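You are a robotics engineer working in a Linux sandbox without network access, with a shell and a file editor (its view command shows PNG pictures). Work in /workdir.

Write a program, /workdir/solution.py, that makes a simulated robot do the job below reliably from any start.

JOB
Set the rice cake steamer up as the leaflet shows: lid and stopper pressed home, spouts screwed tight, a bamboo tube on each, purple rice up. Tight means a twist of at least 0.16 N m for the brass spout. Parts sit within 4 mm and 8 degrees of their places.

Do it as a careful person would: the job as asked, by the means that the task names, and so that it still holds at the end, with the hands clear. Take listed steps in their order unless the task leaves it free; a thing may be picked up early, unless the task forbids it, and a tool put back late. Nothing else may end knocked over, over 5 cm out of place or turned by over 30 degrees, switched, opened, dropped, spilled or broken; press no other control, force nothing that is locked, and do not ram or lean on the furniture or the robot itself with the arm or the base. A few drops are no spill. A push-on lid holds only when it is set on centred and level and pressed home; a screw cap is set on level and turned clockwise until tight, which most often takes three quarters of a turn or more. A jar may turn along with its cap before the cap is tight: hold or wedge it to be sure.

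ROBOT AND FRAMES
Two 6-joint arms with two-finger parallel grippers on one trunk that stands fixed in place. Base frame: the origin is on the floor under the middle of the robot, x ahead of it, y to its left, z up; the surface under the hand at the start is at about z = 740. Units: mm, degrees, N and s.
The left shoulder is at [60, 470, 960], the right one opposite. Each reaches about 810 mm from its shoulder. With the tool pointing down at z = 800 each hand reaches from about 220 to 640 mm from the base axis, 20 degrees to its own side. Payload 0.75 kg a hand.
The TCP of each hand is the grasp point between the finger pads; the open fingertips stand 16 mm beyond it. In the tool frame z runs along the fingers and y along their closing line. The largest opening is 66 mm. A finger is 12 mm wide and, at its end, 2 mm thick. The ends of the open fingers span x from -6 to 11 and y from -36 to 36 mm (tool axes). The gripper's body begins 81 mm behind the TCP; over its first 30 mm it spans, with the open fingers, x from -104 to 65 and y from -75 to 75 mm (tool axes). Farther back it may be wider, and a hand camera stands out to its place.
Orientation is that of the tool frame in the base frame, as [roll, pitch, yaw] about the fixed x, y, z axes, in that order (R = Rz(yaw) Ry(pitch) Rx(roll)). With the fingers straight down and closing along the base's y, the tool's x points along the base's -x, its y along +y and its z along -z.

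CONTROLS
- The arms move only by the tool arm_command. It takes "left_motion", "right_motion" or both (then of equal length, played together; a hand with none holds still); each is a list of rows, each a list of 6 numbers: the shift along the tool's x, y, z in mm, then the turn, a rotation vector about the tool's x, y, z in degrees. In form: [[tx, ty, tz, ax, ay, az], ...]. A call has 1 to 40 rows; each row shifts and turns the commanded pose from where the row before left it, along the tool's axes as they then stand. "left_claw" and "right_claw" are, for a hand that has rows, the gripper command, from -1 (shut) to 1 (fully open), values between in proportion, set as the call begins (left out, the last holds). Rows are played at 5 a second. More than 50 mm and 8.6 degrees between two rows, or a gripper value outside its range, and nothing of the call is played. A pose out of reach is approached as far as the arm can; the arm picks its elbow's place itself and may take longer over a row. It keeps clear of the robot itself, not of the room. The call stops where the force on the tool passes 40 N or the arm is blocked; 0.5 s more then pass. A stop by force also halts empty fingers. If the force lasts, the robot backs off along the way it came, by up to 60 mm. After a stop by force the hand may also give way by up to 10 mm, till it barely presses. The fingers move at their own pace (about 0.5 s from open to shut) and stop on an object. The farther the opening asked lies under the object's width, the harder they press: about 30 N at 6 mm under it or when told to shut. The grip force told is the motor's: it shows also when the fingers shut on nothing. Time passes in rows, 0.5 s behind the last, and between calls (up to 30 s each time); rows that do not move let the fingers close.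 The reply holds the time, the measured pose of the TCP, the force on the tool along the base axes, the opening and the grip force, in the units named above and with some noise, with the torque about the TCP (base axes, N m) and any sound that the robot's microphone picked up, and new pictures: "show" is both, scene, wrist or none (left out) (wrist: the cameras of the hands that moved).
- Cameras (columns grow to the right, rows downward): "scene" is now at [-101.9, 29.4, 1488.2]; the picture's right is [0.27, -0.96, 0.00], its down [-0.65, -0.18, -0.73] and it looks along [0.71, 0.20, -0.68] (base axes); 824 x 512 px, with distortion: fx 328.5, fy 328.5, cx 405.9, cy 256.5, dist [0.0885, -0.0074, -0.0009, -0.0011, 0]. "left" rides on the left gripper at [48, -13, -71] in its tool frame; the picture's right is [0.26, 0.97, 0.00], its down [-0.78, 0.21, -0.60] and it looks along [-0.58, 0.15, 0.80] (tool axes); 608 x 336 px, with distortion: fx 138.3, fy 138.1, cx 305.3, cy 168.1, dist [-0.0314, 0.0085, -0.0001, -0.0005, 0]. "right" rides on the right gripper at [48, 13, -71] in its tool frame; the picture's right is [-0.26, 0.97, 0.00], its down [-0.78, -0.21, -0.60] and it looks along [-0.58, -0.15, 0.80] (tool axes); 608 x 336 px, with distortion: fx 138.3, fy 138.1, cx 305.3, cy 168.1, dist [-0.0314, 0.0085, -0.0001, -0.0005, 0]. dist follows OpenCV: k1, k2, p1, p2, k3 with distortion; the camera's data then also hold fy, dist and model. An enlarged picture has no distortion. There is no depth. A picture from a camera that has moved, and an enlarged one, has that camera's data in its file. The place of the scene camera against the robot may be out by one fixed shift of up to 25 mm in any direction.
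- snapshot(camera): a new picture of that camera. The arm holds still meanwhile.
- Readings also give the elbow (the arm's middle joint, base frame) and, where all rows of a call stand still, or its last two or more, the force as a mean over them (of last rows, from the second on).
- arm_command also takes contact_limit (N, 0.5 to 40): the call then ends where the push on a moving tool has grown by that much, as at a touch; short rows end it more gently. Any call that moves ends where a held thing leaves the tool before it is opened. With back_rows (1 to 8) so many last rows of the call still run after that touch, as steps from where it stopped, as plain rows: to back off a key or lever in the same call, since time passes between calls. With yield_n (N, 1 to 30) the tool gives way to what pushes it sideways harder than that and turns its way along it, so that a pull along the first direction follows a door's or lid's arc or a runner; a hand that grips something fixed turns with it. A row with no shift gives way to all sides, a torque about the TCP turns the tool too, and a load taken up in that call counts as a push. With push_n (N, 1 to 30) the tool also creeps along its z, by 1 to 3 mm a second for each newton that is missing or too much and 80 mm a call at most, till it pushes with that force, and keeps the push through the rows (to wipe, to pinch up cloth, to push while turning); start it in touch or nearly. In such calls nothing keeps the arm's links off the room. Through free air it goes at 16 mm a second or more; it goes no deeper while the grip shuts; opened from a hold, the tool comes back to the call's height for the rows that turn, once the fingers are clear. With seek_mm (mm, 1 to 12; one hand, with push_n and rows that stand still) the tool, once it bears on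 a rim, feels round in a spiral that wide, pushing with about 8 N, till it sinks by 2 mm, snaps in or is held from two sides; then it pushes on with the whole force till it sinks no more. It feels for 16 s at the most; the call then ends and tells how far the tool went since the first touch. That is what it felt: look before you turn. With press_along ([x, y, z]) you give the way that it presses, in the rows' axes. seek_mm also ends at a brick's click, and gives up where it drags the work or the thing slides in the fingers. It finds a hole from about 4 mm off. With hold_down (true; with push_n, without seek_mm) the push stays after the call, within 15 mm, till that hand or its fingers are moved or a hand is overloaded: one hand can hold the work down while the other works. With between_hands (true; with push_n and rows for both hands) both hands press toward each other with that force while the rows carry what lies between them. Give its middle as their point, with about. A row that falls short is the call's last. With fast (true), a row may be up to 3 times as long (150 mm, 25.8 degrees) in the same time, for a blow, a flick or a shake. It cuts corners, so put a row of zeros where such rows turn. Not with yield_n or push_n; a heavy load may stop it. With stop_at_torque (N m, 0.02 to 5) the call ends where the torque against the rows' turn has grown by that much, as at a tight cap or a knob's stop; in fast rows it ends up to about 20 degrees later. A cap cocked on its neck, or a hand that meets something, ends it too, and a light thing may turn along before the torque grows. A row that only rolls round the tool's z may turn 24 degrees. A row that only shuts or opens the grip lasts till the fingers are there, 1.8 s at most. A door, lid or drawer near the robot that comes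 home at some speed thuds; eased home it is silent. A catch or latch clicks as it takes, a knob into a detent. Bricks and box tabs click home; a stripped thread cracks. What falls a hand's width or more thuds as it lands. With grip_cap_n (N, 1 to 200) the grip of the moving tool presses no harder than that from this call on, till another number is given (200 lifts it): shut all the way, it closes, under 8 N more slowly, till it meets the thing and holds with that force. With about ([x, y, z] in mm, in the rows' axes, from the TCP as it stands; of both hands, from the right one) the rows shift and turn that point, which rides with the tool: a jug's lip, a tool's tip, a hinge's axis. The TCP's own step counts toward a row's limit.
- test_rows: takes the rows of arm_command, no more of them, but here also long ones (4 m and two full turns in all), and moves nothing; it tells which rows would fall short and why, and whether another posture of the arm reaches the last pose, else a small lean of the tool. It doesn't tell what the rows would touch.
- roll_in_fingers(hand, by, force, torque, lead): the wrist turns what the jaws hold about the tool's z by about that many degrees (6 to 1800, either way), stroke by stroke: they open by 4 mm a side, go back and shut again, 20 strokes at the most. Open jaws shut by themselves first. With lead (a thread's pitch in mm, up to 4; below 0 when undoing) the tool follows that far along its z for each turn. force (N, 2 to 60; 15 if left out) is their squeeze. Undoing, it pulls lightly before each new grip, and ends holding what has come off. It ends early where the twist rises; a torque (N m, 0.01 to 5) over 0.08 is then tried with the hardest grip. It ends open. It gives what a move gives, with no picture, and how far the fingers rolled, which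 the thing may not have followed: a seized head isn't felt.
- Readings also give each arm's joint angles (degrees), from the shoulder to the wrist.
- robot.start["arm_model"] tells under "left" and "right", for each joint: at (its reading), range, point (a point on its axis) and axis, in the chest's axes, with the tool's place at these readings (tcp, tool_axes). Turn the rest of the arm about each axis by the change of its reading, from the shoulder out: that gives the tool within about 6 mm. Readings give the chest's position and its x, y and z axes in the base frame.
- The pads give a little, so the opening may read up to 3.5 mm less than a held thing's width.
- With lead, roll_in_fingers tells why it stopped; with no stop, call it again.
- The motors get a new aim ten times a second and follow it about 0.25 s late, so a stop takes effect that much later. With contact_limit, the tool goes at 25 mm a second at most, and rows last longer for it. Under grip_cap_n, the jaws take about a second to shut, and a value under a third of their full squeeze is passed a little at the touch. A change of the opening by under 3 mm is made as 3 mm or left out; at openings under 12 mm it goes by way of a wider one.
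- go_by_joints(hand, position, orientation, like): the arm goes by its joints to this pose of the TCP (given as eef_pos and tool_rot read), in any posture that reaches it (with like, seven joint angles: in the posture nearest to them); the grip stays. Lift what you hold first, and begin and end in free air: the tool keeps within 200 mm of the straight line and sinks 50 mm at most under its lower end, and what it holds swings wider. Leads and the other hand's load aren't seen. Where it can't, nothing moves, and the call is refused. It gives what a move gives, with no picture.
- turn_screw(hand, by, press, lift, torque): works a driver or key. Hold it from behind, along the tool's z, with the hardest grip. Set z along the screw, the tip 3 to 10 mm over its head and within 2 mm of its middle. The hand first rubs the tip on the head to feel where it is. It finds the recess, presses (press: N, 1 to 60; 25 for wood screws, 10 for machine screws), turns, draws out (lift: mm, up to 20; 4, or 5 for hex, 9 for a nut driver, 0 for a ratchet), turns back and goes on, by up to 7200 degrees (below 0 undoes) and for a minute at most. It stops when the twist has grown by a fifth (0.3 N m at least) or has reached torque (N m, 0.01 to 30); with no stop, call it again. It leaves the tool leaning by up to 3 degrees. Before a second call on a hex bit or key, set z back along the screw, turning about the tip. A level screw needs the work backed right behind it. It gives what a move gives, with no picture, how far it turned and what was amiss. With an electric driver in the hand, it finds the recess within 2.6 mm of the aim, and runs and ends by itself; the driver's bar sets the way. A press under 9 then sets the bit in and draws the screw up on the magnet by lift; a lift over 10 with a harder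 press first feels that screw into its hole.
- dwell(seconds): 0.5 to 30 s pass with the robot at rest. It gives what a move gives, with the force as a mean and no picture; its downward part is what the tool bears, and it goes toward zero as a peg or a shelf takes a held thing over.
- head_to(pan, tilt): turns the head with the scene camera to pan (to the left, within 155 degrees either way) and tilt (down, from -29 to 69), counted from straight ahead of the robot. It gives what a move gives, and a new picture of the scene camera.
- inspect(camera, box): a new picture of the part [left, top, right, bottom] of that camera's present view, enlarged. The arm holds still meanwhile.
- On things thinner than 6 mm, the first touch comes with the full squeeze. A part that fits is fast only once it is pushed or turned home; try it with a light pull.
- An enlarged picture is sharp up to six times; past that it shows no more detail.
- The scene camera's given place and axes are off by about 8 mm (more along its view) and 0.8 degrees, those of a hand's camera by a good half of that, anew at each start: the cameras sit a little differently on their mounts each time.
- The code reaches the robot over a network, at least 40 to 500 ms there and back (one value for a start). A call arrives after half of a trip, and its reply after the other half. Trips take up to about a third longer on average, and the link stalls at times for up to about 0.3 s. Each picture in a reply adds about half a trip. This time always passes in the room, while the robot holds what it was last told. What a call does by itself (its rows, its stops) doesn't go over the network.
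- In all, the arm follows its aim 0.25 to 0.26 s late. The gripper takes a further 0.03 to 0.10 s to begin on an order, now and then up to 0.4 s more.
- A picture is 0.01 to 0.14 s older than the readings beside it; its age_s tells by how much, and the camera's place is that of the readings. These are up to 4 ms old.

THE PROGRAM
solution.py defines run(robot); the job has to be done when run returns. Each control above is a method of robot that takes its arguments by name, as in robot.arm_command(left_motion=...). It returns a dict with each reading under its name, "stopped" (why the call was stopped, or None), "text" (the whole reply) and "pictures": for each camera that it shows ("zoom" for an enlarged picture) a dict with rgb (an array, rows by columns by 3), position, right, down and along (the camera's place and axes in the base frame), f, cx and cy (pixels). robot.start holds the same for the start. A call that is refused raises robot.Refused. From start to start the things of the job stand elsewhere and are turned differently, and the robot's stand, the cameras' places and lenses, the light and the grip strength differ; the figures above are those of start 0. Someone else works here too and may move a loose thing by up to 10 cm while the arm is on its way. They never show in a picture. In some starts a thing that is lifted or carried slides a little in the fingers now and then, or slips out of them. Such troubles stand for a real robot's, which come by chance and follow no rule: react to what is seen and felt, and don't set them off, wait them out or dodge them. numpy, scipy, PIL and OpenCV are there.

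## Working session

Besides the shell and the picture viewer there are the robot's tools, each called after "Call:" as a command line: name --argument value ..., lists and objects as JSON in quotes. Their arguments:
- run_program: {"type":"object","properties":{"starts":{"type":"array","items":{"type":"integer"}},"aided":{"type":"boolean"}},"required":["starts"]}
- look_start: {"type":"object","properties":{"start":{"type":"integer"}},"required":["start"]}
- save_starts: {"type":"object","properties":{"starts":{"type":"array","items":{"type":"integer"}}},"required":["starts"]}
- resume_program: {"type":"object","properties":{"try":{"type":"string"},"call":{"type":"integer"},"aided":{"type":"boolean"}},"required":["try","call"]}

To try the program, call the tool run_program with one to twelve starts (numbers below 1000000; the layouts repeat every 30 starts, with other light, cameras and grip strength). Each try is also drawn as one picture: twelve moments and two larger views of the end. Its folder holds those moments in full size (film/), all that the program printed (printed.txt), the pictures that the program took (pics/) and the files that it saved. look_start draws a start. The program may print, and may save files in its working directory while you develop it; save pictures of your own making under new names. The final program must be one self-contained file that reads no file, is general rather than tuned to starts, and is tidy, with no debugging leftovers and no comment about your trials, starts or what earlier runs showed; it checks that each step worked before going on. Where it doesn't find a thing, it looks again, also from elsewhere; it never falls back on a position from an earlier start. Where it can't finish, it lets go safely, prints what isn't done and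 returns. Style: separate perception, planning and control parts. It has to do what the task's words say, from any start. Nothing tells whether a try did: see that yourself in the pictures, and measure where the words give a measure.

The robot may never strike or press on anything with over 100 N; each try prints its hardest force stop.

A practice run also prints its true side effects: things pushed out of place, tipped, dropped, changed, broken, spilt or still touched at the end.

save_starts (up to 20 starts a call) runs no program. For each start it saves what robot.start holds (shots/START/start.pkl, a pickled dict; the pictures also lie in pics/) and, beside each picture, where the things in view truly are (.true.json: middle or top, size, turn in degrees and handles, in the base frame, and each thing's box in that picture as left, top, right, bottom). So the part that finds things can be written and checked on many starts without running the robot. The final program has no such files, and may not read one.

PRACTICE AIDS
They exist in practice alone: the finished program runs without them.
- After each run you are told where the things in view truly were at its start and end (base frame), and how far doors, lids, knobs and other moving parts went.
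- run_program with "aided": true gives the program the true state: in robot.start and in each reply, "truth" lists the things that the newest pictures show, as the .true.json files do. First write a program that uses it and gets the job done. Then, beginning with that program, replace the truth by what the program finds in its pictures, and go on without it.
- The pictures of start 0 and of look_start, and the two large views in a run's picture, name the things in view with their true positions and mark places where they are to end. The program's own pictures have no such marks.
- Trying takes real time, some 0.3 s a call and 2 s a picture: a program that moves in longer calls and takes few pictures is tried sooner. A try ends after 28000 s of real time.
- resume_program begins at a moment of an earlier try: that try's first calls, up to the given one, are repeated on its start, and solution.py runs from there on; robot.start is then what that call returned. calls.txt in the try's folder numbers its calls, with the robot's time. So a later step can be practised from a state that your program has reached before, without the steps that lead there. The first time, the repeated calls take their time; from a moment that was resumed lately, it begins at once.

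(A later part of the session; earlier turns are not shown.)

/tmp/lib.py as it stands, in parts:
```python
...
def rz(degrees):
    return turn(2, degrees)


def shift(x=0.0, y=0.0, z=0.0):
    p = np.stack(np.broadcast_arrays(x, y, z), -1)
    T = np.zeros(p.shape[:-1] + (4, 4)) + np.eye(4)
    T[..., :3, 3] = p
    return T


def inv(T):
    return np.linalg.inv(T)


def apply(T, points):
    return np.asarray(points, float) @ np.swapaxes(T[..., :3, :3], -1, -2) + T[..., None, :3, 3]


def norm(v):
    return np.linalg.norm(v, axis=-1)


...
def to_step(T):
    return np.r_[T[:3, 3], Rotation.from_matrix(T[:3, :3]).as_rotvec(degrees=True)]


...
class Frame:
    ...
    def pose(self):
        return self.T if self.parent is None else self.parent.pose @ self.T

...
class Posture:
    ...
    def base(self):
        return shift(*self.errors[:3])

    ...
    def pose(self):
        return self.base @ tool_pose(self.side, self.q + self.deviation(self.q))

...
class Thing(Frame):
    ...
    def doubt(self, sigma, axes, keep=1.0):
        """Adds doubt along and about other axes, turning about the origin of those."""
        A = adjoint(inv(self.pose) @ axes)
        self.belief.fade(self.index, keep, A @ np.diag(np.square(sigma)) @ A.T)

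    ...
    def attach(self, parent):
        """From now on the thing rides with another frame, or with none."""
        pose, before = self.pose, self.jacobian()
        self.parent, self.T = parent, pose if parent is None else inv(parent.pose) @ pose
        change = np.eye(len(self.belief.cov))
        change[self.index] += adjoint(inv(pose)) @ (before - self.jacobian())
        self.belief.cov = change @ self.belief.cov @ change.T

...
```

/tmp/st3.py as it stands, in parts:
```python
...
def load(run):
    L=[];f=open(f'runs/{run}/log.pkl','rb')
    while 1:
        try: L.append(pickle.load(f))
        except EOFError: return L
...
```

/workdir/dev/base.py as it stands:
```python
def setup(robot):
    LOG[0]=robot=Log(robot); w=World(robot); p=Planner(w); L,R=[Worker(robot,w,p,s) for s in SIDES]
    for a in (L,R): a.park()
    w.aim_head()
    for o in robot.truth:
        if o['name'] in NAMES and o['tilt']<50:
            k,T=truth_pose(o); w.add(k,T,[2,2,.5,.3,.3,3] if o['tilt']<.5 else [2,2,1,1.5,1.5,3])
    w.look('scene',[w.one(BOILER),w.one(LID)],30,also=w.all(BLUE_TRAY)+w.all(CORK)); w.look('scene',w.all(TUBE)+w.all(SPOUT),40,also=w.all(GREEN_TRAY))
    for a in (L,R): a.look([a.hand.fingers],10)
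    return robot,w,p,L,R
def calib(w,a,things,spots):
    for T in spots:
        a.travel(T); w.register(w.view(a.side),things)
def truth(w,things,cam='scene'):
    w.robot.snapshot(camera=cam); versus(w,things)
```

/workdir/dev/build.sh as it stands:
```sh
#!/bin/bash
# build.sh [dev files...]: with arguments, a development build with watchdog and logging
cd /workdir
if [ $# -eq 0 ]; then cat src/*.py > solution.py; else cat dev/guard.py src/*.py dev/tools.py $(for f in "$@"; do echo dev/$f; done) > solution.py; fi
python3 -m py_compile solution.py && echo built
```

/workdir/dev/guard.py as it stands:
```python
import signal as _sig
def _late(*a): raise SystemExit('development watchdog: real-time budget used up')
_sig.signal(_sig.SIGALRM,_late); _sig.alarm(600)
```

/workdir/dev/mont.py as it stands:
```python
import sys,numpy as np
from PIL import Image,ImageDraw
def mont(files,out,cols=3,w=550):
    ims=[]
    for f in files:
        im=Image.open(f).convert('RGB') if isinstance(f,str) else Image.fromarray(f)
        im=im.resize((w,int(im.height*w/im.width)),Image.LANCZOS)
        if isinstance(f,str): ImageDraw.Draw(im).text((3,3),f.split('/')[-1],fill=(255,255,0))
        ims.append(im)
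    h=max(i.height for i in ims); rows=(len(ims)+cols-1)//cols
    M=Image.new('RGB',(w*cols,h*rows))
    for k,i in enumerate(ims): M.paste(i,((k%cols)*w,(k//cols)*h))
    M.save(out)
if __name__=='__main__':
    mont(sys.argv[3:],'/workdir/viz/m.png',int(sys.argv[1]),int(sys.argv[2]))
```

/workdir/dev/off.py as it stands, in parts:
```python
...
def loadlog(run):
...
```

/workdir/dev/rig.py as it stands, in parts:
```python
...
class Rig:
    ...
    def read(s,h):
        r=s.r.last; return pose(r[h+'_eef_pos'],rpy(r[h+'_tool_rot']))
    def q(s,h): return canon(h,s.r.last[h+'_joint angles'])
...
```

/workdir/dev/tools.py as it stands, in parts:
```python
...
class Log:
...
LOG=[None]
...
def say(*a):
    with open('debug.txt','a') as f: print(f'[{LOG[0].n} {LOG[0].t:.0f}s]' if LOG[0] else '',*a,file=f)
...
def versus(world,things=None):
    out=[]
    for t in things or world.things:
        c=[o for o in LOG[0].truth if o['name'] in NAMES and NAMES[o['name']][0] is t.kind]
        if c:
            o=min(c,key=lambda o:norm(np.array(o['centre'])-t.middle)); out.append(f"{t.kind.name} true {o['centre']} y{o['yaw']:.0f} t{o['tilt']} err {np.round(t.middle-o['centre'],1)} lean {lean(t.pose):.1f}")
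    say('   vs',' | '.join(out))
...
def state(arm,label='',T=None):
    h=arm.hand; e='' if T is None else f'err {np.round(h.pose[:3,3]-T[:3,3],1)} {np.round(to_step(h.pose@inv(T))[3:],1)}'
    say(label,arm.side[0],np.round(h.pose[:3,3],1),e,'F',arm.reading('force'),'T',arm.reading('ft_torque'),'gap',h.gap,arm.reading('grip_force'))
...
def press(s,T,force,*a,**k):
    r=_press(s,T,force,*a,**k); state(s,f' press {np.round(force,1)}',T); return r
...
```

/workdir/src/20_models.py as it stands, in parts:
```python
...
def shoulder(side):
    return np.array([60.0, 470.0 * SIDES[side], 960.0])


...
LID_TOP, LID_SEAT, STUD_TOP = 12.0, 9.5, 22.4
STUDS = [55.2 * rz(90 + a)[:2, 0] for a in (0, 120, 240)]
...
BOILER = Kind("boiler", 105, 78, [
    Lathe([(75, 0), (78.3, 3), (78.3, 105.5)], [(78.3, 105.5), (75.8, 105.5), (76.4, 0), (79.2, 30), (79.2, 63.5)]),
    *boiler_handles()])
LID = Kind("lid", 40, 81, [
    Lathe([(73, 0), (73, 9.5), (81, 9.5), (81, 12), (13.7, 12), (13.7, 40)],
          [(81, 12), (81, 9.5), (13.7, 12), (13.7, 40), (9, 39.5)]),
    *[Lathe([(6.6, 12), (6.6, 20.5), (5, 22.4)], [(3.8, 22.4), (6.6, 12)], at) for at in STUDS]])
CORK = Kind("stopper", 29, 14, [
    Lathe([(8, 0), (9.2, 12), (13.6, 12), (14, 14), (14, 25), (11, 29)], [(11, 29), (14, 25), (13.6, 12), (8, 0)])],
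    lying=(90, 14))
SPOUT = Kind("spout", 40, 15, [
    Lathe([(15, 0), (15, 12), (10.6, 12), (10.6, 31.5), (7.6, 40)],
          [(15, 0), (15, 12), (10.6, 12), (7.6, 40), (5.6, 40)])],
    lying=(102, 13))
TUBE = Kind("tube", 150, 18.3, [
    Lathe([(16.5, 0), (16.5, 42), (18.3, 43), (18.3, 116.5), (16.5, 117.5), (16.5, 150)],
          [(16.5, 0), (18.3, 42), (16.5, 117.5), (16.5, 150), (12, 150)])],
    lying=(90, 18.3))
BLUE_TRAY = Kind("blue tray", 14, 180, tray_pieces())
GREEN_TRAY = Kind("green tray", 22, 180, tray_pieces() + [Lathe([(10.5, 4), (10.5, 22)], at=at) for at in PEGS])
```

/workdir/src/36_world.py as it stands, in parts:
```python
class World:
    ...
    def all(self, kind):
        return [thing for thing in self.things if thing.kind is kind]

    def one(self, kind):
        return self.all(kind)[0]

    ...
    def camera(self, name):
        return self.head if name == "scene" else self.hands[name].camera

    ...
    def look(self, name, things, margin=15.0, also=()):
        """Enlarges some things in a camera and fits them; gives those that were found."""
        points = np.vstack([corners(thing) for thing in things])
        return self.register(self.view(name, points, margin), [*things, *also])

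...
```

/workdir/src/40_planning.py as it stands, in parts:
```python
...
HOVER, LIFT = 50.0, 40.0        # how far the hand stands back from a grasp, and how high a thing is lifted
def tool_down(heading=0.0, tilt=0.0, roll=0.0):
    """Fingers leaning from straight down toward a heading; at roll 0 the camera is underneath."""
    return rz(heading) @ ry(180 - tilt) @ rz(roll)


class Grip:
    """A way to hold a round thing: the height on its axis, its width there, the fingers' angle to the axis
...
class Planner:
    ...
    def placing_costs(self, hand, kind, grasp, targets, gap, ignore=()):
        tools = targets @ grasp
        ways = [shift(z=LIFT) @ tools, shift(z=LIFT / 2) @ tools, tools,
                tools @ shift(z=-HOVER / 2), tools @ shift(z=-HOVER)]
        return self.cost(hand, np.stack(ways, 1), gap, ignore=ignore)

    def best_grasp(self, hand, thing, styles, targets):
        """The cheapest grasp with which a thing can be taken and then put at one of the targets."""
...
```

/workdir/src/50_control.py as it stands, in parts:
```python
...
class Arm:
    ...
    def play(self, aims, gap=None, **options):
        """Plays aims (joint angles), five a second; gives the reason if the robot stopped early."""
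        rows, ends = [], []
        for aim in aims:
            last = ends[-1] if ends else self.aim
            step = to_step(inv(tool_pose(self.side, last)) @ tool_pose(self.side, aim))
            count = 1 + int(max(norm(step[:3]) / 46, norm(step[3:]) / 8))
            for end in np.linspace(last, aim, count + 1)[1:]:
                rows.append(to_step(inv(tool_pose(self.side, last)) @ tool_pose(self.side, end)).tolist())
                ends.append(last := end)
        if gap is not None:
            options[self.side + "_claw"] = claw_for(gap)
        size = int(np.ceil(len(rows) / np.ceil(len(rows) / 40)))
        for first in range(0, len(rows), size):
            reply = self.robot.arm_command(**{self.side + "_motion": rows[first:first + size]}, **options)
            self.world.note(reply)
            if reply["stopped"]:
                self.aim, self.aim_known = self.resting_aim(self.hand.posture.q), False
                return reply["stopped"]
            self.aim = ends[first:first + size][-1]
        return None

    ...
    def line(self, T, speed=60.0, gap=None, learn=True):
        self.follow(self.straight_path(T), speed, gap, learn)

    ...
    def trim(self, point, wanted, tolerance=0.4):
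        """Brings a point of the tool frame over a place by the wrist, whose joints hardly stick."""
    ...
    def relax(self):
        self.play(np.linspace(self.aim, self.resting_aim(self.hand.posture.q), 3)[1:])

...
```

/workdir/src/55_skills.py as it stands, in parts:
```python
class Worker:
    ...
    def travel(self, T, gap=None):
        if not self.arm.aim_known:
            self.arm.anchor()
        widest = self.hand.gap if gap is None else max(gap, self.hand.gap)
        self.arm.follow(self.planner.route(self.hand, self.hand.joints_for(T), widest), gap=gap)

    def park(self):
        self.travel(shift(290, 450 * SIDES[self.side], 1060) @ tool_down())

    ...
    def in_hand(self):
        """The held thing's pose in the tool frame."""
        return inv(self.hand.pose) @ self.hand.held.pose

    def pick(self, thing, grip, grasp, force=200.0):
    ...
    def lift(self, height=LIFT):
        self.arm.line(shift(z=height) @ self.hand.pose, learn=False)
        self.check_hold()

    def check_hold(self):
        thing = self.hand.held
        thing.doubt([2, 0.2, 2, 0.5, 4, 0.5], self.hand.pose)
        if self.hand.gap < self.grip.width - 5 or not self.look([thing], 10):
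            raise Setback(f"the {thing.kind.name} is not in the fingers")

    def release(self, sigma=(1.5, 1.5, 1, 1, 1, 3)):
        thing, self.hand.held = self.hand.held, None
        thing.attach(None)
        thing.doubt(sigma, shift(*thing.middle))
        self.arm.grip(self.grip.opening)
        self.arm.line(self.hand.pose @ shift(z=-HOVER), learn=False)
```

View /workdir/viz/m.png

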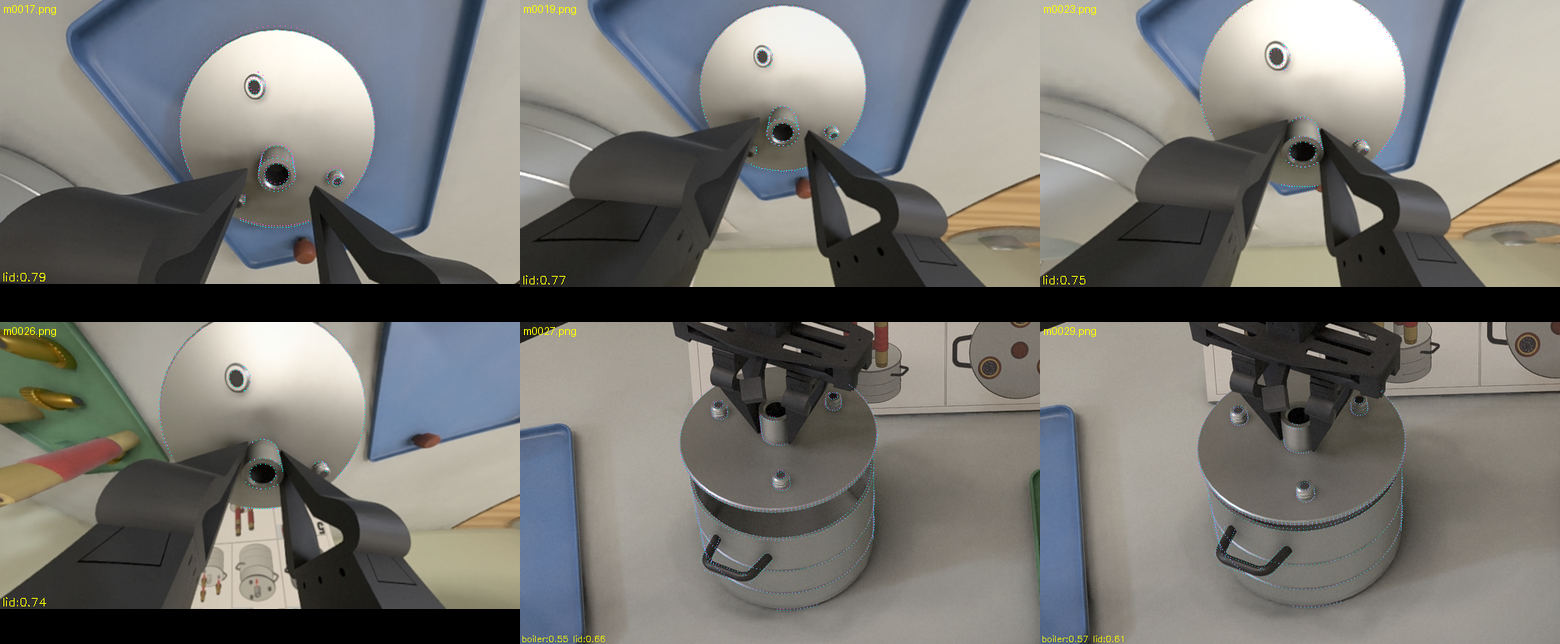

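```bash
cd /workdir; cat >> dev/tools.py <<'EOF'
class _P(pickle.Pickler):
    def persistent_id(s,o):
        if isinstance(o,Log): return 'robot'
        if isinstance(o,type) and globals().get(o.__name__) is o: return 'g:'+o.__name__
        if isinstance(o,Kind):
            for n,v in globals().items():
                if v is o: return 'g:'+n
    def reducer_override(s,o):
        c=type(o)
        if globals().get(c.__name__) is c and c.__module__==Log.__module__ and not isinstance(o,BaseException): return (object.__new__,(c,),o.__dict__)
        return NotImplemented
class _U(pickle.Unpickler):
    def persistent_load(s,i): return LOG[0] if i=='robot' else globals()[i[2:]]
def checkpoint(name,obj):
    with open(f'ck_{name}_{LOG[0].n}.pkl','wb') as f: _P(f).dump(obj)
    say('CHECKPOINT',name)
def restore(robot,path):
    LOG[0]=Log(robot); LOG[0].n=int(path.rsplit('_',1)[1][:-4])
    with open('/workdir/runs/'+path,'rb') as f: return _U(f).load()
EOF
cat > dev/t6.py <<'EOF'
def bring(a,base,local,entry,gap=None):
    """carry the held thing over its place; gives goal(z)"""
    w,p,h=a.world,a.planner,a.hand; t=h.held
    targets=lambda: base.pose@local
    i=p.placing_costs(h,t.kind,inv(a.in_hand()),targets(),a.grip.opening).argmin(); goal=lambda z=0: shift(z=z)@targets()[i]@inv(a.in_hand())
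    a.travel(goal(LIFT)); a.check_hold(); w.look(a.side,[t,base]); w.look('scene',[base,t]); versus(w,[t,base])
    a.arm.line(goal(entry+5)); w.look(a.side,[t],30,also=[base]); w.look('scene',[base,t])
    a.arm.trim(a.in_hand()[:3,3],targets()[i][:3,3]); state(a.arm,'trimmed',goal(entry+5))
    return goal
def lid_on(w,p,L,move):
    lid,bo=w.one(LID),w.one(BOILER); h=L.hand
    calib(w,L,[lid,bo,w.one(BLUE_TRAY),w.one(CORK)],[shift(*lid.middle+[0,-20,190])@tool_down(-80),shift(*bo.middle+[-70,90,190])@tool_down(-45)])
    local=shift(z=105.5-LID_SEAT)@rz(np.arange(0,360,60))
    grip,grasp=p.best_grasp(h,lid,[Grip(29.5,27.4)],bo.pose@local)
    L.pick(lid,grip,grasp); L.lift()
    goal=bring(L,bo,local,9)
    L.arm.line(goal(2),20,learn=False)
    for F in (15,22,28,33):
        L.arm.press(goal(0),[0,0,-F])
        if 'snap' in w.reply.get('heard',''): break
    L.arm.relax(); bo.attach(lid); T=h.pose
    L.arm.line(shift(*move,6)@T,40,learn=False); L.arm.line(shift(*move,-1)@T,20,learn=False)
    L.release(); L.look([lid]); truth(w,[lid,bo])
def run(robot):
    robot,w,p,L,R=setup(robot); lid_on(w,p,L,(-40,40)); L.park(); lid=w.one(LID); w.look('scene',[w.one(BOILER),lid]); checkpoint('lid',(w,p,L,R))
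    sp=[s for s in w.all(SPOUT) if s.upright][0]
    calib(w,R,w.all(TUBE)+[sp,lid,w.one(BOILER),w.one(GREEN_TRAY)],[shift(330,-260,1010)@tool_down(40),shift(340,-100,1000)@tool_down(60,20)])
    local=rz(np.arange(30,360,120))@rz(120)@shift(52,0,LID_TOP); local=rz(90+60+np.arange(0,360,120))@shift(52,0,LID_TOP)
    k=norm((lid.pose@local)[:,:3,3]-shoulder('right')).argmin(); local=local[k]@rz(np.arange(0,360,10))
    grip,grasp=p.best_grasp(R.hand,sp,[Grip(23,21.2,a,r,depth=6,cost=a/50+r/180) for a in (0,20,35,50) for r in (0,180)],lid.pose@local); say('grip',grip.cost)
    R.pick(sp,grip,grasp); R.lift(); goal=bring(R,lid,local,0); R.arm.line(goal(-1),20,learn=False); truth(w,[sp]); R.release(); R.look([sp]); R.park(); truth(w,[sp]); checkpoint('staged',(w,p,L,R))
    k=0; local=shift(*STUDS[k],LID_TOP)@rz(np.arange(0,360,10))
    grip,grasp=p.best_grasp(L.hand,sp,[Grip(23,21.2,depth=7)],lid.pose@local)
    L.pick(sp,grip,grasp); L.lift(25); goal=bring(L,lid,local,11); truth(w,[sp,lid]); checkpoint('over',(w,p,L,R,sp,goal(0)))
    for z in (10,7,4,1):
        L.arm.line(goal(z),20,learn=False); truth(w,[sp,lid])
    checkpoint('on',(w,p,L,R,sp,goal(0)))
EOF
dev/build.sh base.py t6.py
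```

```text
built
```

Call:
run_program --starts '[9]' --aided true

```text
start 9: the program ran to its end; ended at 221 s after 102 calls; force stops 0; side effects: steamer spout0 is still touched; picture: runs/015_start9/film.png
truly, at the start (base frame, mm): steamer boiler middle [430.0, 60.0, 792.0], turned -24.0 degrees; bamboo tube middle [426.0, -217.0, 819.0], turned 87.0 degrees; bamboo tube middle [352.0, -347.0, 819.0], turned 163.0 degrees; bamboo tube middle [449.0, -325.0, 819.0], turned 8.0 degrees; steamer lid middle [404.0, 353.0, 764.0], turned 98.0 degrees; cork stopper middle [524.0, 373.0, 758.0], turned -93.0 degrees; brass spout middle [301.0, -210.0, 764.0], turned 87.0 degrees; brass spout middle [450.0, -267.0, 757.0], turned 111.0 degrees; brass spout middle [348.0, -261.0, 757.0], turned 79.0 degrees; green tray middle [362.0, -284.0, 751.0], turned -93.0 degrees; leaflet middle [682.0, -43.0, 873.0], turned -88.0 degrees; blue tray middle [415.0, 376.0, 747.0], turned -77.0 degrees
truly, at the end (base frame, mm): steamer boiler middle [392.0, 100.0, 793.0], turned -24.0 degrees; bamboo tube middle [426.0, -217.0, 819.0], turned 87.0 degrees; bamboo tube middle [352.0, -347.0, 819.0], turned 163.0 degrees; bamboo tube middle [449.0, -325.0, 819.0], turned 8.0 degrees; steamer lid middle [392.0, 100.0, 857.0], turned 96.0 degrees; cork stopper middle [524.0, 373.0, 758.0], turned -93.0 degrees; brass spout middle [339.0, 93.0, 874.0], turned -178.0 degrees; brass spout middle [450.0, -267.0, 757.0], turned 113.0 degrees; brass spout middle [348.0, -261.0, 757.0], turned 82.0 degrees; blue tray middle [415.0, 376.0, 747.0], turned -77.0 degrees; green tray middle [362.0, -284.0, 751.0], turned -93.0 degrees; leaflet middle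 [682.0, -43.0, 873.0], turned -88.0 degrees
```

```bash
cd /workdir; sed -n '/CHECKPOINT lid/,$p' runs/015_start9/debug.txt | cut -c1-250; ls runs/015_start9/*.pkl; python3 dev/mont.py 3 520 $(ls runs/015_start9/m*.png | tail -12)
```

```text
[42 103s] CHECKPOINT lid
[43 109s]  follow r [ 328.5 -260.5 1008.2] err [-1.5 -0.5 -1.8] [-0.  -0.1  0.1] F [-0.2 -0.5 -0.4] T [ 0.05 -0.07  0.01] gap 65.9 0.1
[44 109s]    match tube:0.74/60 d[ -5.2 -19.   -1.3  -3.4   3.3   5.2] tube:0.76/63 d[-32.9   3.6   2.6   2.2   4.3   5.2] tube:0.79/23 d[27.6 -8.8  6.6 -4.  -2.9  5.2] spout:0.79/50 d[-16.2 -18.8 -10.6  -2.8   2.6   5.1] green tray:0.81/43 d[11.3 27
[45 118s]  follow r [ 341.5  -99.  1000.2] err [1.5 1.  0.2] [-0.3 -0.1  0.3] F [0.9 1.1 0.5] T [ 0.   -0.05  0.01] gap 65.9 0.1
[46 118s]    match tube:0.82/55 d[-0.8 -0.7  1.8  0.3  0.2  0.2] lid:0.80/99 d[ 0.6 -0.6  0.4  0.3  0.7 -0.1] boiler:0.54/66 d[-0.1 -0.7  0.6  0.2  0.2  0.1]
[46 118s] grip 0.4
[47 127s]  follow r [ 286.9 -200.2  818.5] err [-1.5 -1.4 -1.9] [-0.1  0.2 -0.3] F [-1.2  0.3 -0.4] T [0.01 0.   0.01] gap 35.0 0.1
[48 127s]    match spout:0.83/178 d[1.7 1.1 1.6 0.  0.1 0.1]
[49 134s]  follow r [ 292.8 -205.5  797.5] err [-1.7 -1.   0.6] [-0.   0.2 -0. ] F [-1.4 -2.  -0.3] T [ 0.07 -0.02  0.04] gap 35.0 0.1
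[50 134s]    match spout:0.81/170 d[ 0.5  0.2  0.6  0.   0.2 -0. ]
[51 136s]  follow r [ 300.7 -210.1  773.2] err [-0.1  0.3 -0.2] [ 0.1 -0.2 -0.2] F [ 0.4  0.9 -1.3] T [-0.08  0.01 -0.03] gap 35.0 0.0
[53 140s]  follow r [ 300.2 -209.7  814.9] err [-0.9 -0.5 -0.1] [ 0.   0.1 -0.1] F [-0.1 -0.4 -1.7] T [ 0.06 -0.01  0.01] gap 19.7 33.7
[54 140s]    match spout:0.82/131 d[-2.3 -2.9  1.  -0.7  0.9  0.1]
[55 151s]  follow r [370.9  50.1 921.1] err [ 1.  -0.3  2.6] [-0.  -0.1 -0.1] F [ 0.6  3.4 -0.7] T [-0.06  0.    0.01] gap 19.7 32.9
[56 151s]    match spout:0.83/135 d[-0.1 -0.1 -0.2  0.3 -0.2 -0. ]
[57 151s]    match spout:0.88/77 d[-0.  -0.1 -0.2 -0.1 -0.  -0. ] lid:0.75/159 d[ 0.3 -0.2 -0.2  0.1  0.3 -0.2]
[58 151s]    match lid:0.56/382 d[ 0.2 -1.5 -2.1  0.  -0.4 -0.1] spout:0.82/35 d[-0.9 -0.  -1.1 -0.2  0.2 -0. ]
[58 151s]    vs spout true [374.0, 53.0, 910.0] y-179 t0 err [0.6 0.6 0.6] lean 0.4 | lid true [392.0, 101.0, 857.0] y96 t0 err [ 1.3  0.2 -1.1] lean 0.4
[59 159s]  follow r [369.5  50.8 885.2] err [-0.4  0.5  1.9] [ 0.1 -0.2 -0. ] F [ 0.6  1.8 -0.9] T [-0.1   0.03  0.  ] gap 19.7 33.4
[60 159s]    match spout:0.83/80 d[-0.1  0.2  0.   0.1  0.2 -0.1] lid:0.73/151 d[ 0.4 -0.5  0.6 -0.1  0.3 -0.2]
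[61 159s]    match lid:0.62/198 d[ 0.3 -0.9 -1.2 -0.1  0.  -0. ] spout:0.68/16 d[ 0.9 -0.2  0.7 -0.1 -0.1 -0. ]
[65 165s] trimmed r [369.6  50.6 883.5] err [-0.3  0.1  0.5] [ 0.4 -0.1  0.1] F [ 0.5  0.7 -0.6] T [-0.07  0.02  0.01] gap 19.7 32.7
[66 167s]  follow r [370.3  49.8 880. ] err [ 0.4 -0.7  2.9] [ 0.2 -0.3 -0.1] F [-0.8 -2.  -0.4] T [ 0.08 -0.02  0.03] gap 19.7 33.0
[67 167s]    vs spout true [373.0, 54.0, 871.0] y-179 t1 err [-0.5 -0.8 -1.2] lean 0.2
[69 171s]  follow r [360.4  34.8 926. ] err [ 0.  -1.2 -1.4] [-0.2  0.1  0.2] F [1.4 1.4 0.5] T [-0.08  0.01  0.  ] gap 34.7 0.1
[70 171s]    match spout:0.79/229 d[-1.4 -1.  -1.3  0.6 -0.4 -0. ]
[71 180s]  follow r [ 289.  -449.9 1060.9] err [-1.1  0.2  0.9] [ 0.1 -0.4 -0. ] F [-1.4  0.   0. ] T [ 0.07  0.07 -0.01] gap 34.7 0.0
[72 180s]    vs spout true [373.0, 54.0, 869.0] y-179 t0 err [0.5 0.1 0.3] lean 0.3
[72 180s] CHECKPOINT staged
[73 185s]  follow l [374.7  54.5 932.5] err [1.1 0.1 3.2] [-0.4 -0.3  0.1] F [-0.1  1.5 -0.3] T [-0.07 -0.06  0.01] gap 35.5 0.2
[74 186s]  follow l [373.3  54.8 931.1] err [-0.4  0.4  1.8] [-0.1 -0.2 -0.1] F [ 1.1 -2.2  0.5] T [0.07 0.03 0.02] gap 35.5 0.1
[75 186s]    match spout:0.81/182 d[-2.   0.  -1.5 -0.7  0.  -0. ]
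[76 190s]  follow l [373.1  54.8 902.9] err [-1.1  0.5 -1. ] [ 0.3 -0.1 -0. ] F [-1.6  2.1 -0.6] T [-0.01 -0.09 -0.02] gap 35.5 0.0
[77 190s]    match spout:0.79/178 d[-0.1 -0.1 -0.  -0.6 -0.  -0. ]
[78 193s]  follow l [373.6  53.5 878.9] err [-0.5 -0.7  0.1] [-0.1 -0.1  0. ] F [-0.4  1.3 -0.2] T [-0.07 -0.07  0.01] gap 35.5 0.0
[80 196s]  follow l [371.7  56.  899. ] err [-2.1  2.2 -5.1] [ 0.7  0.6 -0. ] F [-1.4  2.5 -1.7] T [-0.01  0.01  0.  ] gap 19.7 33.2
[81 196s]    match spout:0.80/134 d[ 0.3 -0.9  0.2 -0.5 -0.  -0. ]
[82 200s]  follow l [339.   94.9 913.9] err [-0.2 -0.1 -4.2] [0.4 0.3 0. ] F [ 2.9 -2.7 -0.6] T [0.05 0.01 0.  ] gap 19.7 33.1
[83 200s]    match spout:0.80/133 d[-0. -0.  0.  0.  0. -0.]
[84 200s]    match spout:0.83/61 d[ 0.1  0.3 -0.4  0.2 -0.2  0. ] lid:0.72/136 d[-0.2  0.2  0.9  0.2 -0.  -0.1]
[85 200s]    match lid:0.66/200 d[ 0.5 -2.9 -3.  -0.1  0.  -0. ] spout:0.81/109 d[-0.4 -0.8 -0.4  0.8  0.4  0.4]
[85 200s]    vs spout true [338.0, 96.0, 903.0] y-179 t0 err [1.1 0.5 0.4] lean 0.2 | lid true [392.0, 101.0, 857.0] y96 t0 err [ 1.4  0.4 -1.2] lean 0.3
[86 205s]  follow l [339.1  94.8 892. ] err [-0.3  0.1 -1.9] [ 0.2  0.2 -0.2] F [ 0.8 -0.6 -1.2] T [-0.08 -0.06  0.03] gap 19.7 32.8
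[87 205s]    match spout:0.83/79 d[-0.1  0.1 -0.2 -0.1 -0.1  0.1] lid:0.71/142 d[ 0.2 -0.3  0.7  0.  -0.4  0.2]
[88 205s]    match lid:0.70/161 d[ 0.4 -3.3 -3.5 -0.1  0.2 -0. ] spout:0.83/103 d[-0.6  0.2 -0.4  0.2 -0.   0.2]
[93 213s] trimmed l [339.4  94.5 892. ] err [-0.1 -0.4 -1.7] [-0.   0.1  0.1] F [ 0.  -1.3 -0.5] T [0.07 0.06 0.01] gap 19.7 33.0
[94 213s]    vs spout true [339.0, 94.0, 883.0] y-180 t0 err [-0.3  1.5 -0.7] lean 0.4 | lid true [392.0, 101.0, 857.0] y96 t0 err [ 1.6  0.4 -1.3] lean 0.3
[94 213s] CHECKPOINT over
[95 215s]  follow l [340.3  93.8 888.5] err [ 0.8 -1.   0.8] [-0.2 -0.1 -0.1] F [ 1.6 -1.2  2.5] T [-0.04  0.02  0.01] gap 19.7 33.2
[96 215s]    vs spout true [340.0, 94.0, 879.0] y-180 t0 err [-0.5  0.8 -0.2] lean 0.3 | lid true [392.0, 101.0, 857.0] y96 t0 err [ 1.6  0.4 -1.3] lean 0.3
[97 217s]  follow l [340.9  92.5 887.3] err [ 1.4 -2.4  2.6] [-0.6 -0.5 -0.1] F [ 2.7 -3.3  5.6] T [-0.09  0.03  0.02] gap 19.7 33.0
[98 217s]    vs spout true [341.0, 92.0, 878.0] y-179 t5 err [-0.7  1.4 -0.4] lean 0.6 | lid true [392.0, 101.0, 857.0] y96 t0 err [ 1.6  0.4 -1.3] lean 0.3
[99 218s]  follow l [338.7  93.5 883.6] err [-0.8 -1.3  1.8] [-0.4 -0.2 -0.1] F [-0.6 -0.9  0.7] T [-0.15 -0.04  0.01] gap 19.7 33.1
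[100 218s]    vs spout true [338.0, 94.0, 874.0] y-178 t6 err [ 0.   0.5 -0.2] lean 0.5 | lid true [392.0, 100.0, 857.0] y96 t0 err [ 1.6  1.4 -1.3] lean 0.3
[101 220s]  follow l [339.3  93.3 883.8] err [-0.2 -1.6  5. ] [-0.5 -0.4 -0.2] F [-0.4  0.5  4. ] T [-0.12 -0.03  0.  ] gap 19.7 33.0
[102 220s]    vs spout true [339.0, 93.0, 874.0] y-178 t5 err [-0.3  1.2 -0. ] lean 0.5 | lid true [392.0, 100.0, 857.0] y96 t0 err [ 1.6  1.4 -1.3] lean 0.3
[102 220s] CHECKPOINT on
runs/015_start9/ck_lid_42.pkl
runs/015_start9/ck_on_102.pkl
runs/015_start9/ck_over_94.pkl
runs/015_start9/ck_staged_72.pkl
runs/015_start9/log.pkl
```

View /workdir/viz/m.png

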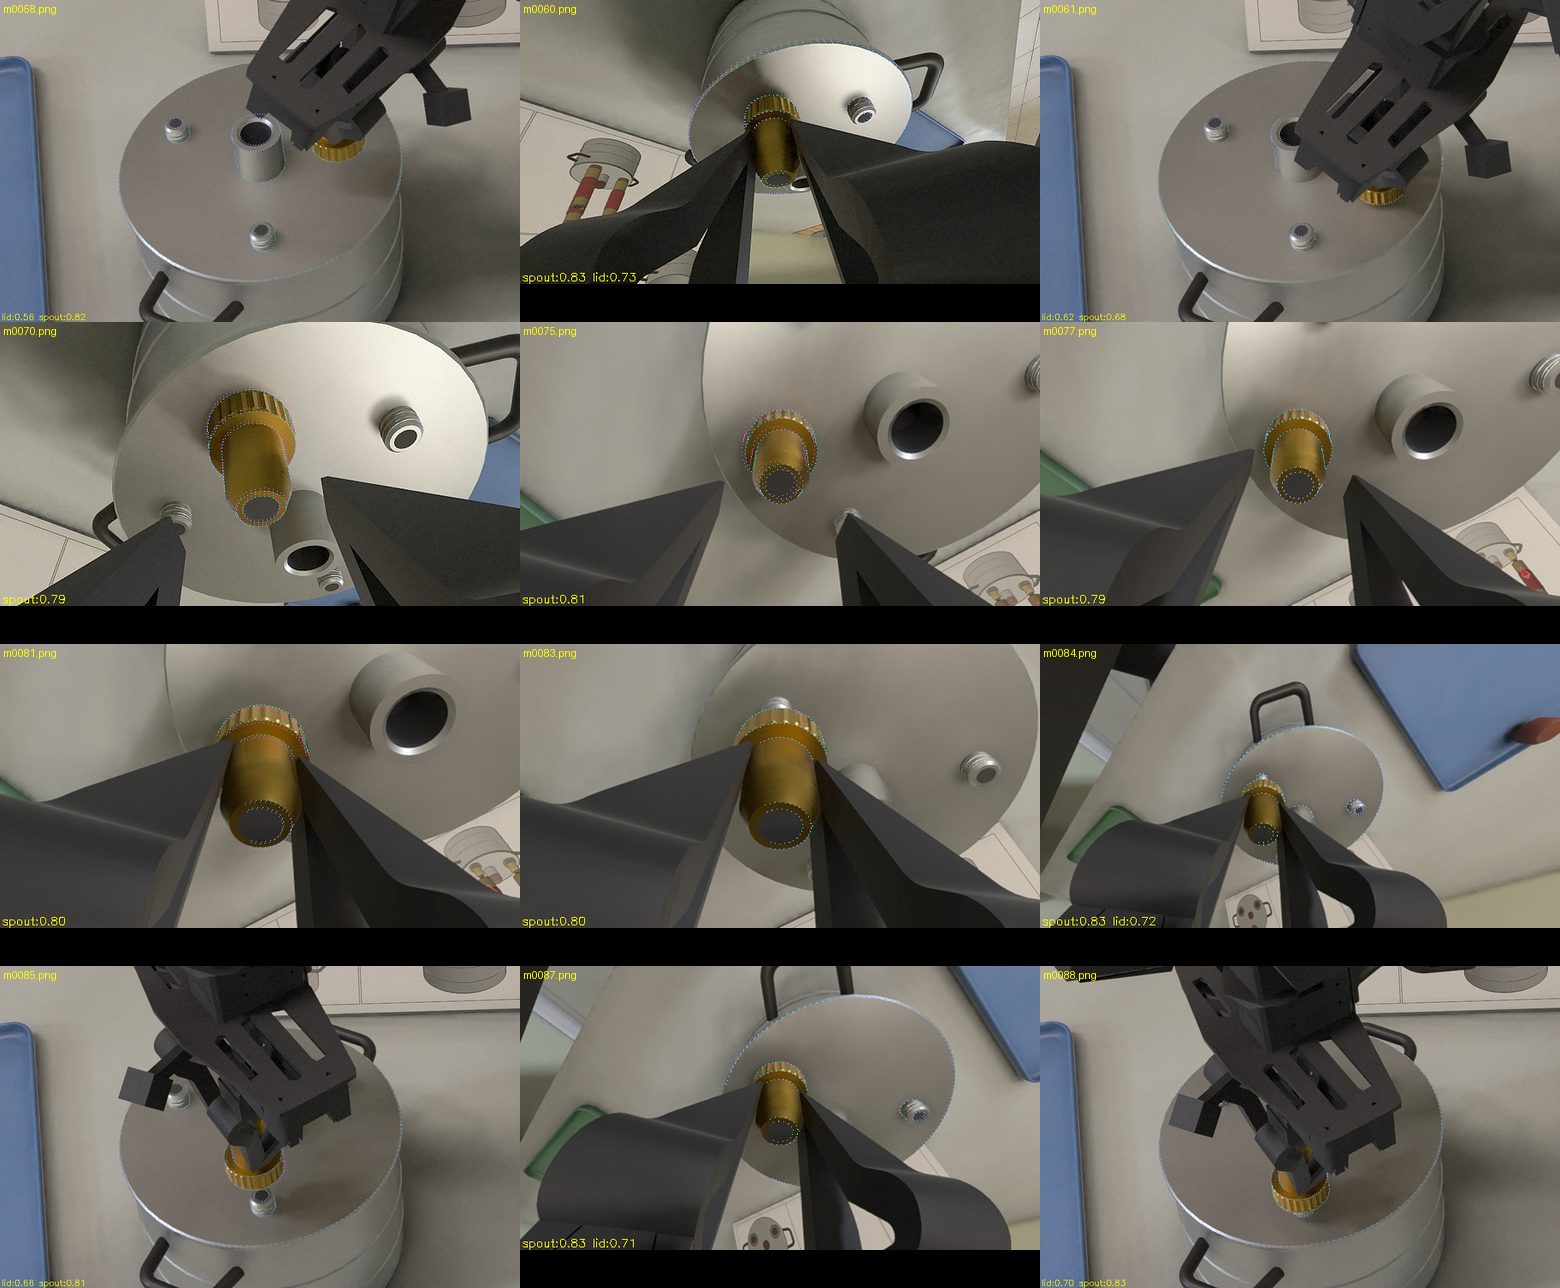

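```bash
cd /workdir; cat > dev/t7.py <<'EOF'
def run(robot):
    w,p,L,R,sp,G=restore(robot,'015_start9/ck_on_102.pkl'); lid=w.one(LID); a=L.arm; h=L.hand
    a.relax(); a.grip(27); truth(w,[sp]); state(a,'open')
    a.grip(0); truth(w,[sp]); state(a,'shut'); say(h.joints, w.reply.get("left joints allow a turn about the tool's z of"))
    for stroke in range(3):
        a.grip(29); a.play([np.r_[a.aim[:5],-160]]); state(a,'back'); a.grip(0); truth(w,[sp])
        a.press(h.pose,[0,0,-4])
        for k in range(10):
            s=a.play([a.aim+[0,0,0,0,0,d] for d in (10,20,30,30)],stop_at_torque=0.5); state(a,f'turn q5 {h.posture.q[5]:.1f} lag {a.aim[5]-h.posture.q[5]:.2f}'); truth(w,[sp,lid])
            if s: say('stopped',s); return
        a.relax()
EOF
dev/build.sh base.py t7.py
```

```text
built
```

Call:
resume_program --try "015_start9" --call 102 --aided true

```text
start 9: the program crashed; ended at 259 s after 33 calls; force stops 0; side effects: none; picture: runs/016_start9/film.png
truly, at the start (base frame, mm): steamer boiler middle [430.0, 60.0, 792.0], turned -24.0 degrees; bamboo tube middle [426.0, -217.0, 819.0], turned 87.0 degrees; bamboo tube middle [352.0, -347.0, 819.0], turned 163.0 degrees; bamboo tube middle [449.0, -325.0, 819.0], turned 8.0 degrees; steamer lid middle [404.0, 353.0, 764.0], turned 98.0 degrees; cork stopper middle [524.0, 373.0, 758.0], turned -93.0 degrees; brass spout middle [301.0, -210.0, 764.0], turned 87.0 degrees; brass spout middle [450.0, -267.0, 757.0], turned 111.0 degrees; brass spout middle [348.0, -261.0, 757.0], turned 79.0 degrees; green tray middle [362.0, -284.0, 751.0], turned -93.0 degrees; leaflet middle [682.0, -43.0, 873.0], turned -88.0 degrees; blue tray middle [415.0, 376.0, 747.0],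 turned -77.0 degrees
truly, at the end (base frame, mm): steamer boiler middle [391.0, 101.0, 793.0], turned -25.0 degrees; bamboo tube middle [426.0, -217.0, 819.0], turned 87.0 degrees; bamboo tube middle [352.0, -347.0, 819.0], turned 163.0 degrees; bamboo tube middle [449.0, -325.0, 819.0], turned 8.0 degrees; steamer lid middle [391.0, 101.0, 857.0], turned 95.0 degrees; cork stopper middle [524.0, 373.0, 758.0], turned -93.0 degrees; brass spout middle [336.0, 95.0, 873.0], turned -116.0 degrees; brass spout middle [450.0, -267.0, 757.0], turned 113.0 degrees; brass spout middle [348.0, -261.0, 757.0], turned 82.0 degrees; blue tray middle [415.0, 376.0, 747.0], turned -77.0 degrees; green tray middle [362.0, -284.0, 751.0], turned -93.0 degrees; leaflet middle [682.0, -43.0, 873.0], turned -88.0 degrees
Traceback (most recent call last):
  File "solution.py", line 1314, in run
    a.grip(29); a.play([np.r_[a.aim[:5],-160]]); state(a,'back'); a.grip(0); truth(w,[sp])
                ~~~~~~^^^^^^^^^^^^^^^^^^^^^^^^^
  File "solution.py", line 1072, in play
    reply = self.robot.arm_command(**{self.side + "_motion": rows[first:first + size]}, **options)
  File "solution.py", line 1230, in f
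    r=getattr(s.r,n)(**kw); s.n+=1; s.add(n,kw,r); return r
Refused: row 1 steps farther than a row can; nothing moved
```

```bash
cd /workdir; cut -c1-200 runs/016_start9/debug.txt;  python3 -c "
exec(open('dev/off.py').read())
L=loadlog('016_start9')
for n,kw,d in L: 
    if n=='arm_command': print(len(kw['left_motion']),np.round(kw['left_motion'][0],1),d['left_joint angles'])
"
```

```text
    reply: taken
[105 223s]    vs spout true [337.0, 95.0, 874.0] y-178 t0 err [ 1.4 -0.5  0. ] lean 0.5
[105 223s] open l [339.1  93.6 883.8]  F [ 0.8  0.8 -0.8] T [0.03 0.   0.  ] gap 26.7 0.0
[107 225s]    vs spout true [337.0, 95.0, 874.0] y-178 t0 err [ 1.1 -0.5 -0.2] lean 0.5
[107 225s] shut l [338.8  93.6 883.6]  F [0.  0.6 0. ] T [ 0.03 -0.04  0.02] gap 19.7 32.8
[107 225s] [-53.28  27.88  84.64  -0.13  67.04   1.96] [170.0, -180.0]
[109 231s] back l [340.7  94.9 884.1]  F [ 0.1  0.2 -0.1] T [-0.03 -0.07 -0.02] gap 28.6 0.1
[111 232s]    vs spout true [338.0, 95.0, 874.0] y-178 t0 err [ 2.3 -1.8  0.3] lean 0.5
[112 235s]  press [ 0  0 -4] l [340.   94.5 884.1] err [ 0.2  0.1 -0. ] [-0.1 -0.1  0. ] F [ 2.4 -3.2 12.7] T [ 0.11  0.18 -0.01] gap 19.7 32.3
[113 237s] turn q5 -130.6 lag 0.82 l [338.4  93.8 884. ]  F [-0.8 -0.2  8.8] T [-0.08  0.16  0.07] gap 19.7 33.4
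[114 237s]    vs spout true [338.0, 95.0, 874.0] y153 t0 err [ 0.2 -2.5  0.2] lean 0.5 | lid true [393.0, 101.0, 857.0] y96 t0 err [ 0.6  0.4 -1.3] lean 0.3
[115 239s] turn q5 -100.1 lag 0.33 l [337.3  93.9 883.9]  F [-2.4  1.8 12.8] T [0.   0.05 0.02] gap 19.7 32.6
[116 239s]    vs spout true [338.0, 95.0, 874.0] y123 t0 err [-1.5 -2.1  0.1] lean 0.3 | lid true [393.0, 101.0, 857.0] y96 t0 err [ 0.6  0.4 -1.3] lean 0.3
[117 241s] turn q5 -70.4 lag 0.68 l [336.1  94.7 883.8]  F [-4.9  4.8 10.2] T [-0.1   0.07  0.08] gap 19.7 33.0
[118 241s]    vs spout true [338.0, 95.0, 874.0] y93 t0 err [-3.1 -0.7  0. ] lean 0.3 | lid true [393.0, 101.0, 857.0] y96 t0 err [ 0.6  0.4 -1.3] lean 0.3
[119 243s] turn q5 -40.1 lag 0.39 l [336.1  95.6 883.5]  F [-1.7  2.4 14.2] T [0.18 0.03 0.07] gap 19.7 32.6
[120 243s]    vs spout true [338.0, 94.0, 873.0] y63 t0 err [-3.1  1.9  0.7] lean 0.6 | lid true [393.0, 100.0, 857.0] y97 t0 err [ 0.6  1.4 -1.3] lean 0.3
[121 245s] turn q5 -10.4 lag 0.67 l [336.4  96.7 883.6]  F [-2.4  2.9 14.5] T [0.17 0.13 0.05] gap 19.7 33.1
[122 245s]    vs spout true [338.0, 94.0, 873.0] y33 t0 err [-2.6  3.6  0.8] lean 0.6 | lid true [393.0, 100.0, 857.0] y97 t0 err [ 0.6  1.4 -1.3] lean 0.3
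[123 247s] turn q5 19.8 lag 0.47 l [337.2  97.6 883.6]  F [-0.3  2.2 10. ] T [0.18 0.08 0.03] gap 19.7 33.1
[124 247s]    vs spout true [338.0, 94.0, 873.0] y3 t0 err [-1.3  4.8  0.8] lean 0.5 | lid true [393.0, 100.0, 857.0] y97 t0 err [ 0.6  1.4 -1.3] lean 0.3
[125 249s] turn q5 49.5 lag 0.77 l [338.5  98.1 883.1]  F [0.2 2.5 6.9] T [0.11 0.14 0.06] gap 19.7 33.0
[126 249s]    vs spout true [338.0, 94.0, 873.0] y-26 t0 err [0.7 5.4 0.4] lean 0.4 | lid true [393.0, 100.0, 857.0] y97 t0 err [ 0.6  1.4 -1.3] lean 0.3
[127 252s] turn q5 79.7 lag 0.56 l [339.4  98.2 882.9]  F [ 2.3  1.3 10.6] T [0.18 0.18 0.06] gap 19.7 32.8
[128 252s]    vs spout true [338.0, 94.0, 873.0] y-56 t0 err [2.2 5.2 0.2] lean 0.4 | lid true [392.0, 100.0, 857.0] y97 t0 err [ 1.6  1.4 -1.3] lean 0.3
[129 254s] turn q5 109.7 lag 0.55 l [339.5  97.9 882.8]  F [0.9 0.  6.2] T [0.23 0.12 0.05] gap 19.7 33.0
[130 254s]    vs spout true [337.0, 95.0, 873.0] y-86 t0 err [3.7 3.4 0.1] lean 0.3 | lid true [392.0, 100.0, 857.0] y96 t0 err [ 1.6  1.4 -1.3] lean 0.3
[131 256s] turn q5 139.5 lag 0.73 l [339.7  97.  882.7]  F [ 1.8 -1.9  8.2] T [0.09 0.09 0.03] gap 19.7 33.0
[132 256s]    vs spout true [337.0, 95.0, 873.0] y-116 t0 err [ 4.   1.8 -0. ] lean 0.3 | lid true [391.0, 100.0, 857.0] y96 t0 err [ 2.6  1.4 -1.3] lean 0.3
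2 [-0.6 -0.4 -2.5 -0.  -0.3  0.1] [54.0, 28.1, 0.0, 84.4, -2.1, 67.9, -3.7]
3 [-0.  0.  0.  0. -0. -0.] [54.0, 28.1, 0.0, 84.4, -2.1, 67.9, -3.7]
3 [-0.  0.  0.  0. -0. -0.] [54.0, 28.1, 0.0, 84.4, -2.1, 67.9, -3.7]
3 [-0.  0.  0.  0. -0. -0.] [54.0, 28.1, 0.0, 84.4, -2.1, 67.8, -3.7]
21 [-0.   0.   0.  -0.  -0.  -7.8] [54.1, 28.1, 0.0, 84.4, -2.3, 67.8, 159.6]
3 [ 0. -0.  0.  0.  0.  0.] [54.1, 28.0, 0.0, 84.5, -2.2, 67.7, 159.9]
8 [-1.   0.6  2.7 -0.1 -0.4  0.1] [54.1, 28.0, 0.0, 84.6, -2.2, 67.6, 159.9]
7 [ 0.  0.  0. -0.  0.  5.] [54.2, 28.0, 0.0, 84.6, -2.0, 67.8, 130.5]
7 [ 0.  0.  0. -0. -0.  5.] [54.3, 27.9, 0.0, 84.7, -2.0, 68.0, 100.0]
7 [ 0. -0.  0.  0.  0.  5.] [54.3, 27.9, 0.0, 84.8, -2.0, 68.3, 70.3]
7 [0. 0. 0. 0. 0. 5.] [54.2, 27.9, 0.0, 84.8, -2.0, 68.5, 40.1]
7 [0. 0. 0. 0. 0. 5.] [54.0, 27.9, 0.0, 84.9, -2.1, 68.4, 10.3]
7 [ 0.  0.  0. -0.  0.  5.] [53.9, 27.9, 0.0, 84.9, -2.2, 68.4, -19.8]
7 [-0.  0.  0.  0. -0.  5.] [53.9, 27.9, 0.0, 84.9, -2.5, 68.1, -49.6]
7 [ 0.  0.  0.  0. -0.  5.] [53.9, 28.0, 0.0, 84.9, -2.5, 68.0, -79.7]
7 [ 0.  0.  0. -0. -0.  5.] [53.9, 28.0, 0.0, 84.8, -2.5, 67.9, -109.7]
7 [ 0. -0.  0. -0. -0.  5.] [54.0, 28.1, 0.0, 84.7, -2.4, 67.8, -139.6]
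2 [ 1.9  0.1 -5.8 -0.4  0.6 -0.4] [54.0, 28.1, 0.0, 84.7, -2.4, 68.0, -139.6]
3 [ 0.  0.  0. -0. -0.  0.] [54.0, 28.1, 0.0, 84.7, -2.4, 67.9, -139.6]
```

```bash
cd /workdir; python3 - <<'EOF'
import re
s=open('src/50_control.py').read()
s=s.replace("""            count = 1 + int(max(norm(step[:3]) / 46, norm(step[3:]) / 8))
""","""            count = 1 + int(max(norm(step[:3]) / 46, norm(step[3:]) / 8, np.abs(aim - last).max() / 8))
""")
open('src/50_control.py','w').write(s)
EOF
cat > dev/t7.py <<'EOF'
def run(robot):
    w,p,L,R,sp,G=restore(robot,'015_start9/ck_on_102.pkl'); lid=w.one(LID); a=L.arm; h=L.hand
    for x in (L,R): say('flange',to_step(x.hand.flange.T),np.sqrt(np.diag(w.belief.cov)[x.hand.flange.index]),'cam',to_step(inv(x.hand.mount)@x.hand.camera.T))
    a.relax(); h.held=None; sp.attach(None); sp.doubt([1.5,1.5,1,3,3,3],shift(*sp.middle)); a.grip(33)
    for q in (80,160,0,-80,-165):
        a.play([np.r_[a.aim[:5],q]]*2); w.look('left',[sp],45,also=[lid]); w.look('left',[h.fingers],10); state(a,f'roll {q}'); say('flange',to_step(h.flange.T),np.sqrt(np.diag(w.belief.cov)[h.flange.index]),'spout in tool',to_step(inv(h.pose)@sp.pose)[:3],'in lid',to_step(inv(lid.pose)@sp.pose)[:3]); truth(w,[sp,lid])
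    for stroke in range(3):
        a.grip(29); a.play([np.r_[a.aim[:5],-165]]*2); state(a,'back'); w.look('left',[sp],45,also=[lid]); a.trim(apply(inv(h.tip),[[0,0,7]])[0],sp.middle); state(a,'trimmed'); a.grip(0); truth(w,[sp])
        checkpoint('stroke',(w,p,L,R,sp))
        a.press(h.pose,[0,0,-3])
        for k in range(11):
            s=a.play([a.aim+[0,0,0,0,0,d] for d in (7.5,15,22.5,30,30)],stop_at_torque=0.4); state(a,f'turn q5 {h.posture.q[5]:.1f} lag {a.aim[5]-h.posture.q[5]:.2f}'); truth(w,[sp,lid])
            if s: say('stopped',s); a.grip(29); truth(w,[sp,lid]); return
        a.relax()
EOF
dev/build.sh base.py t7.py
```

```text
built
```

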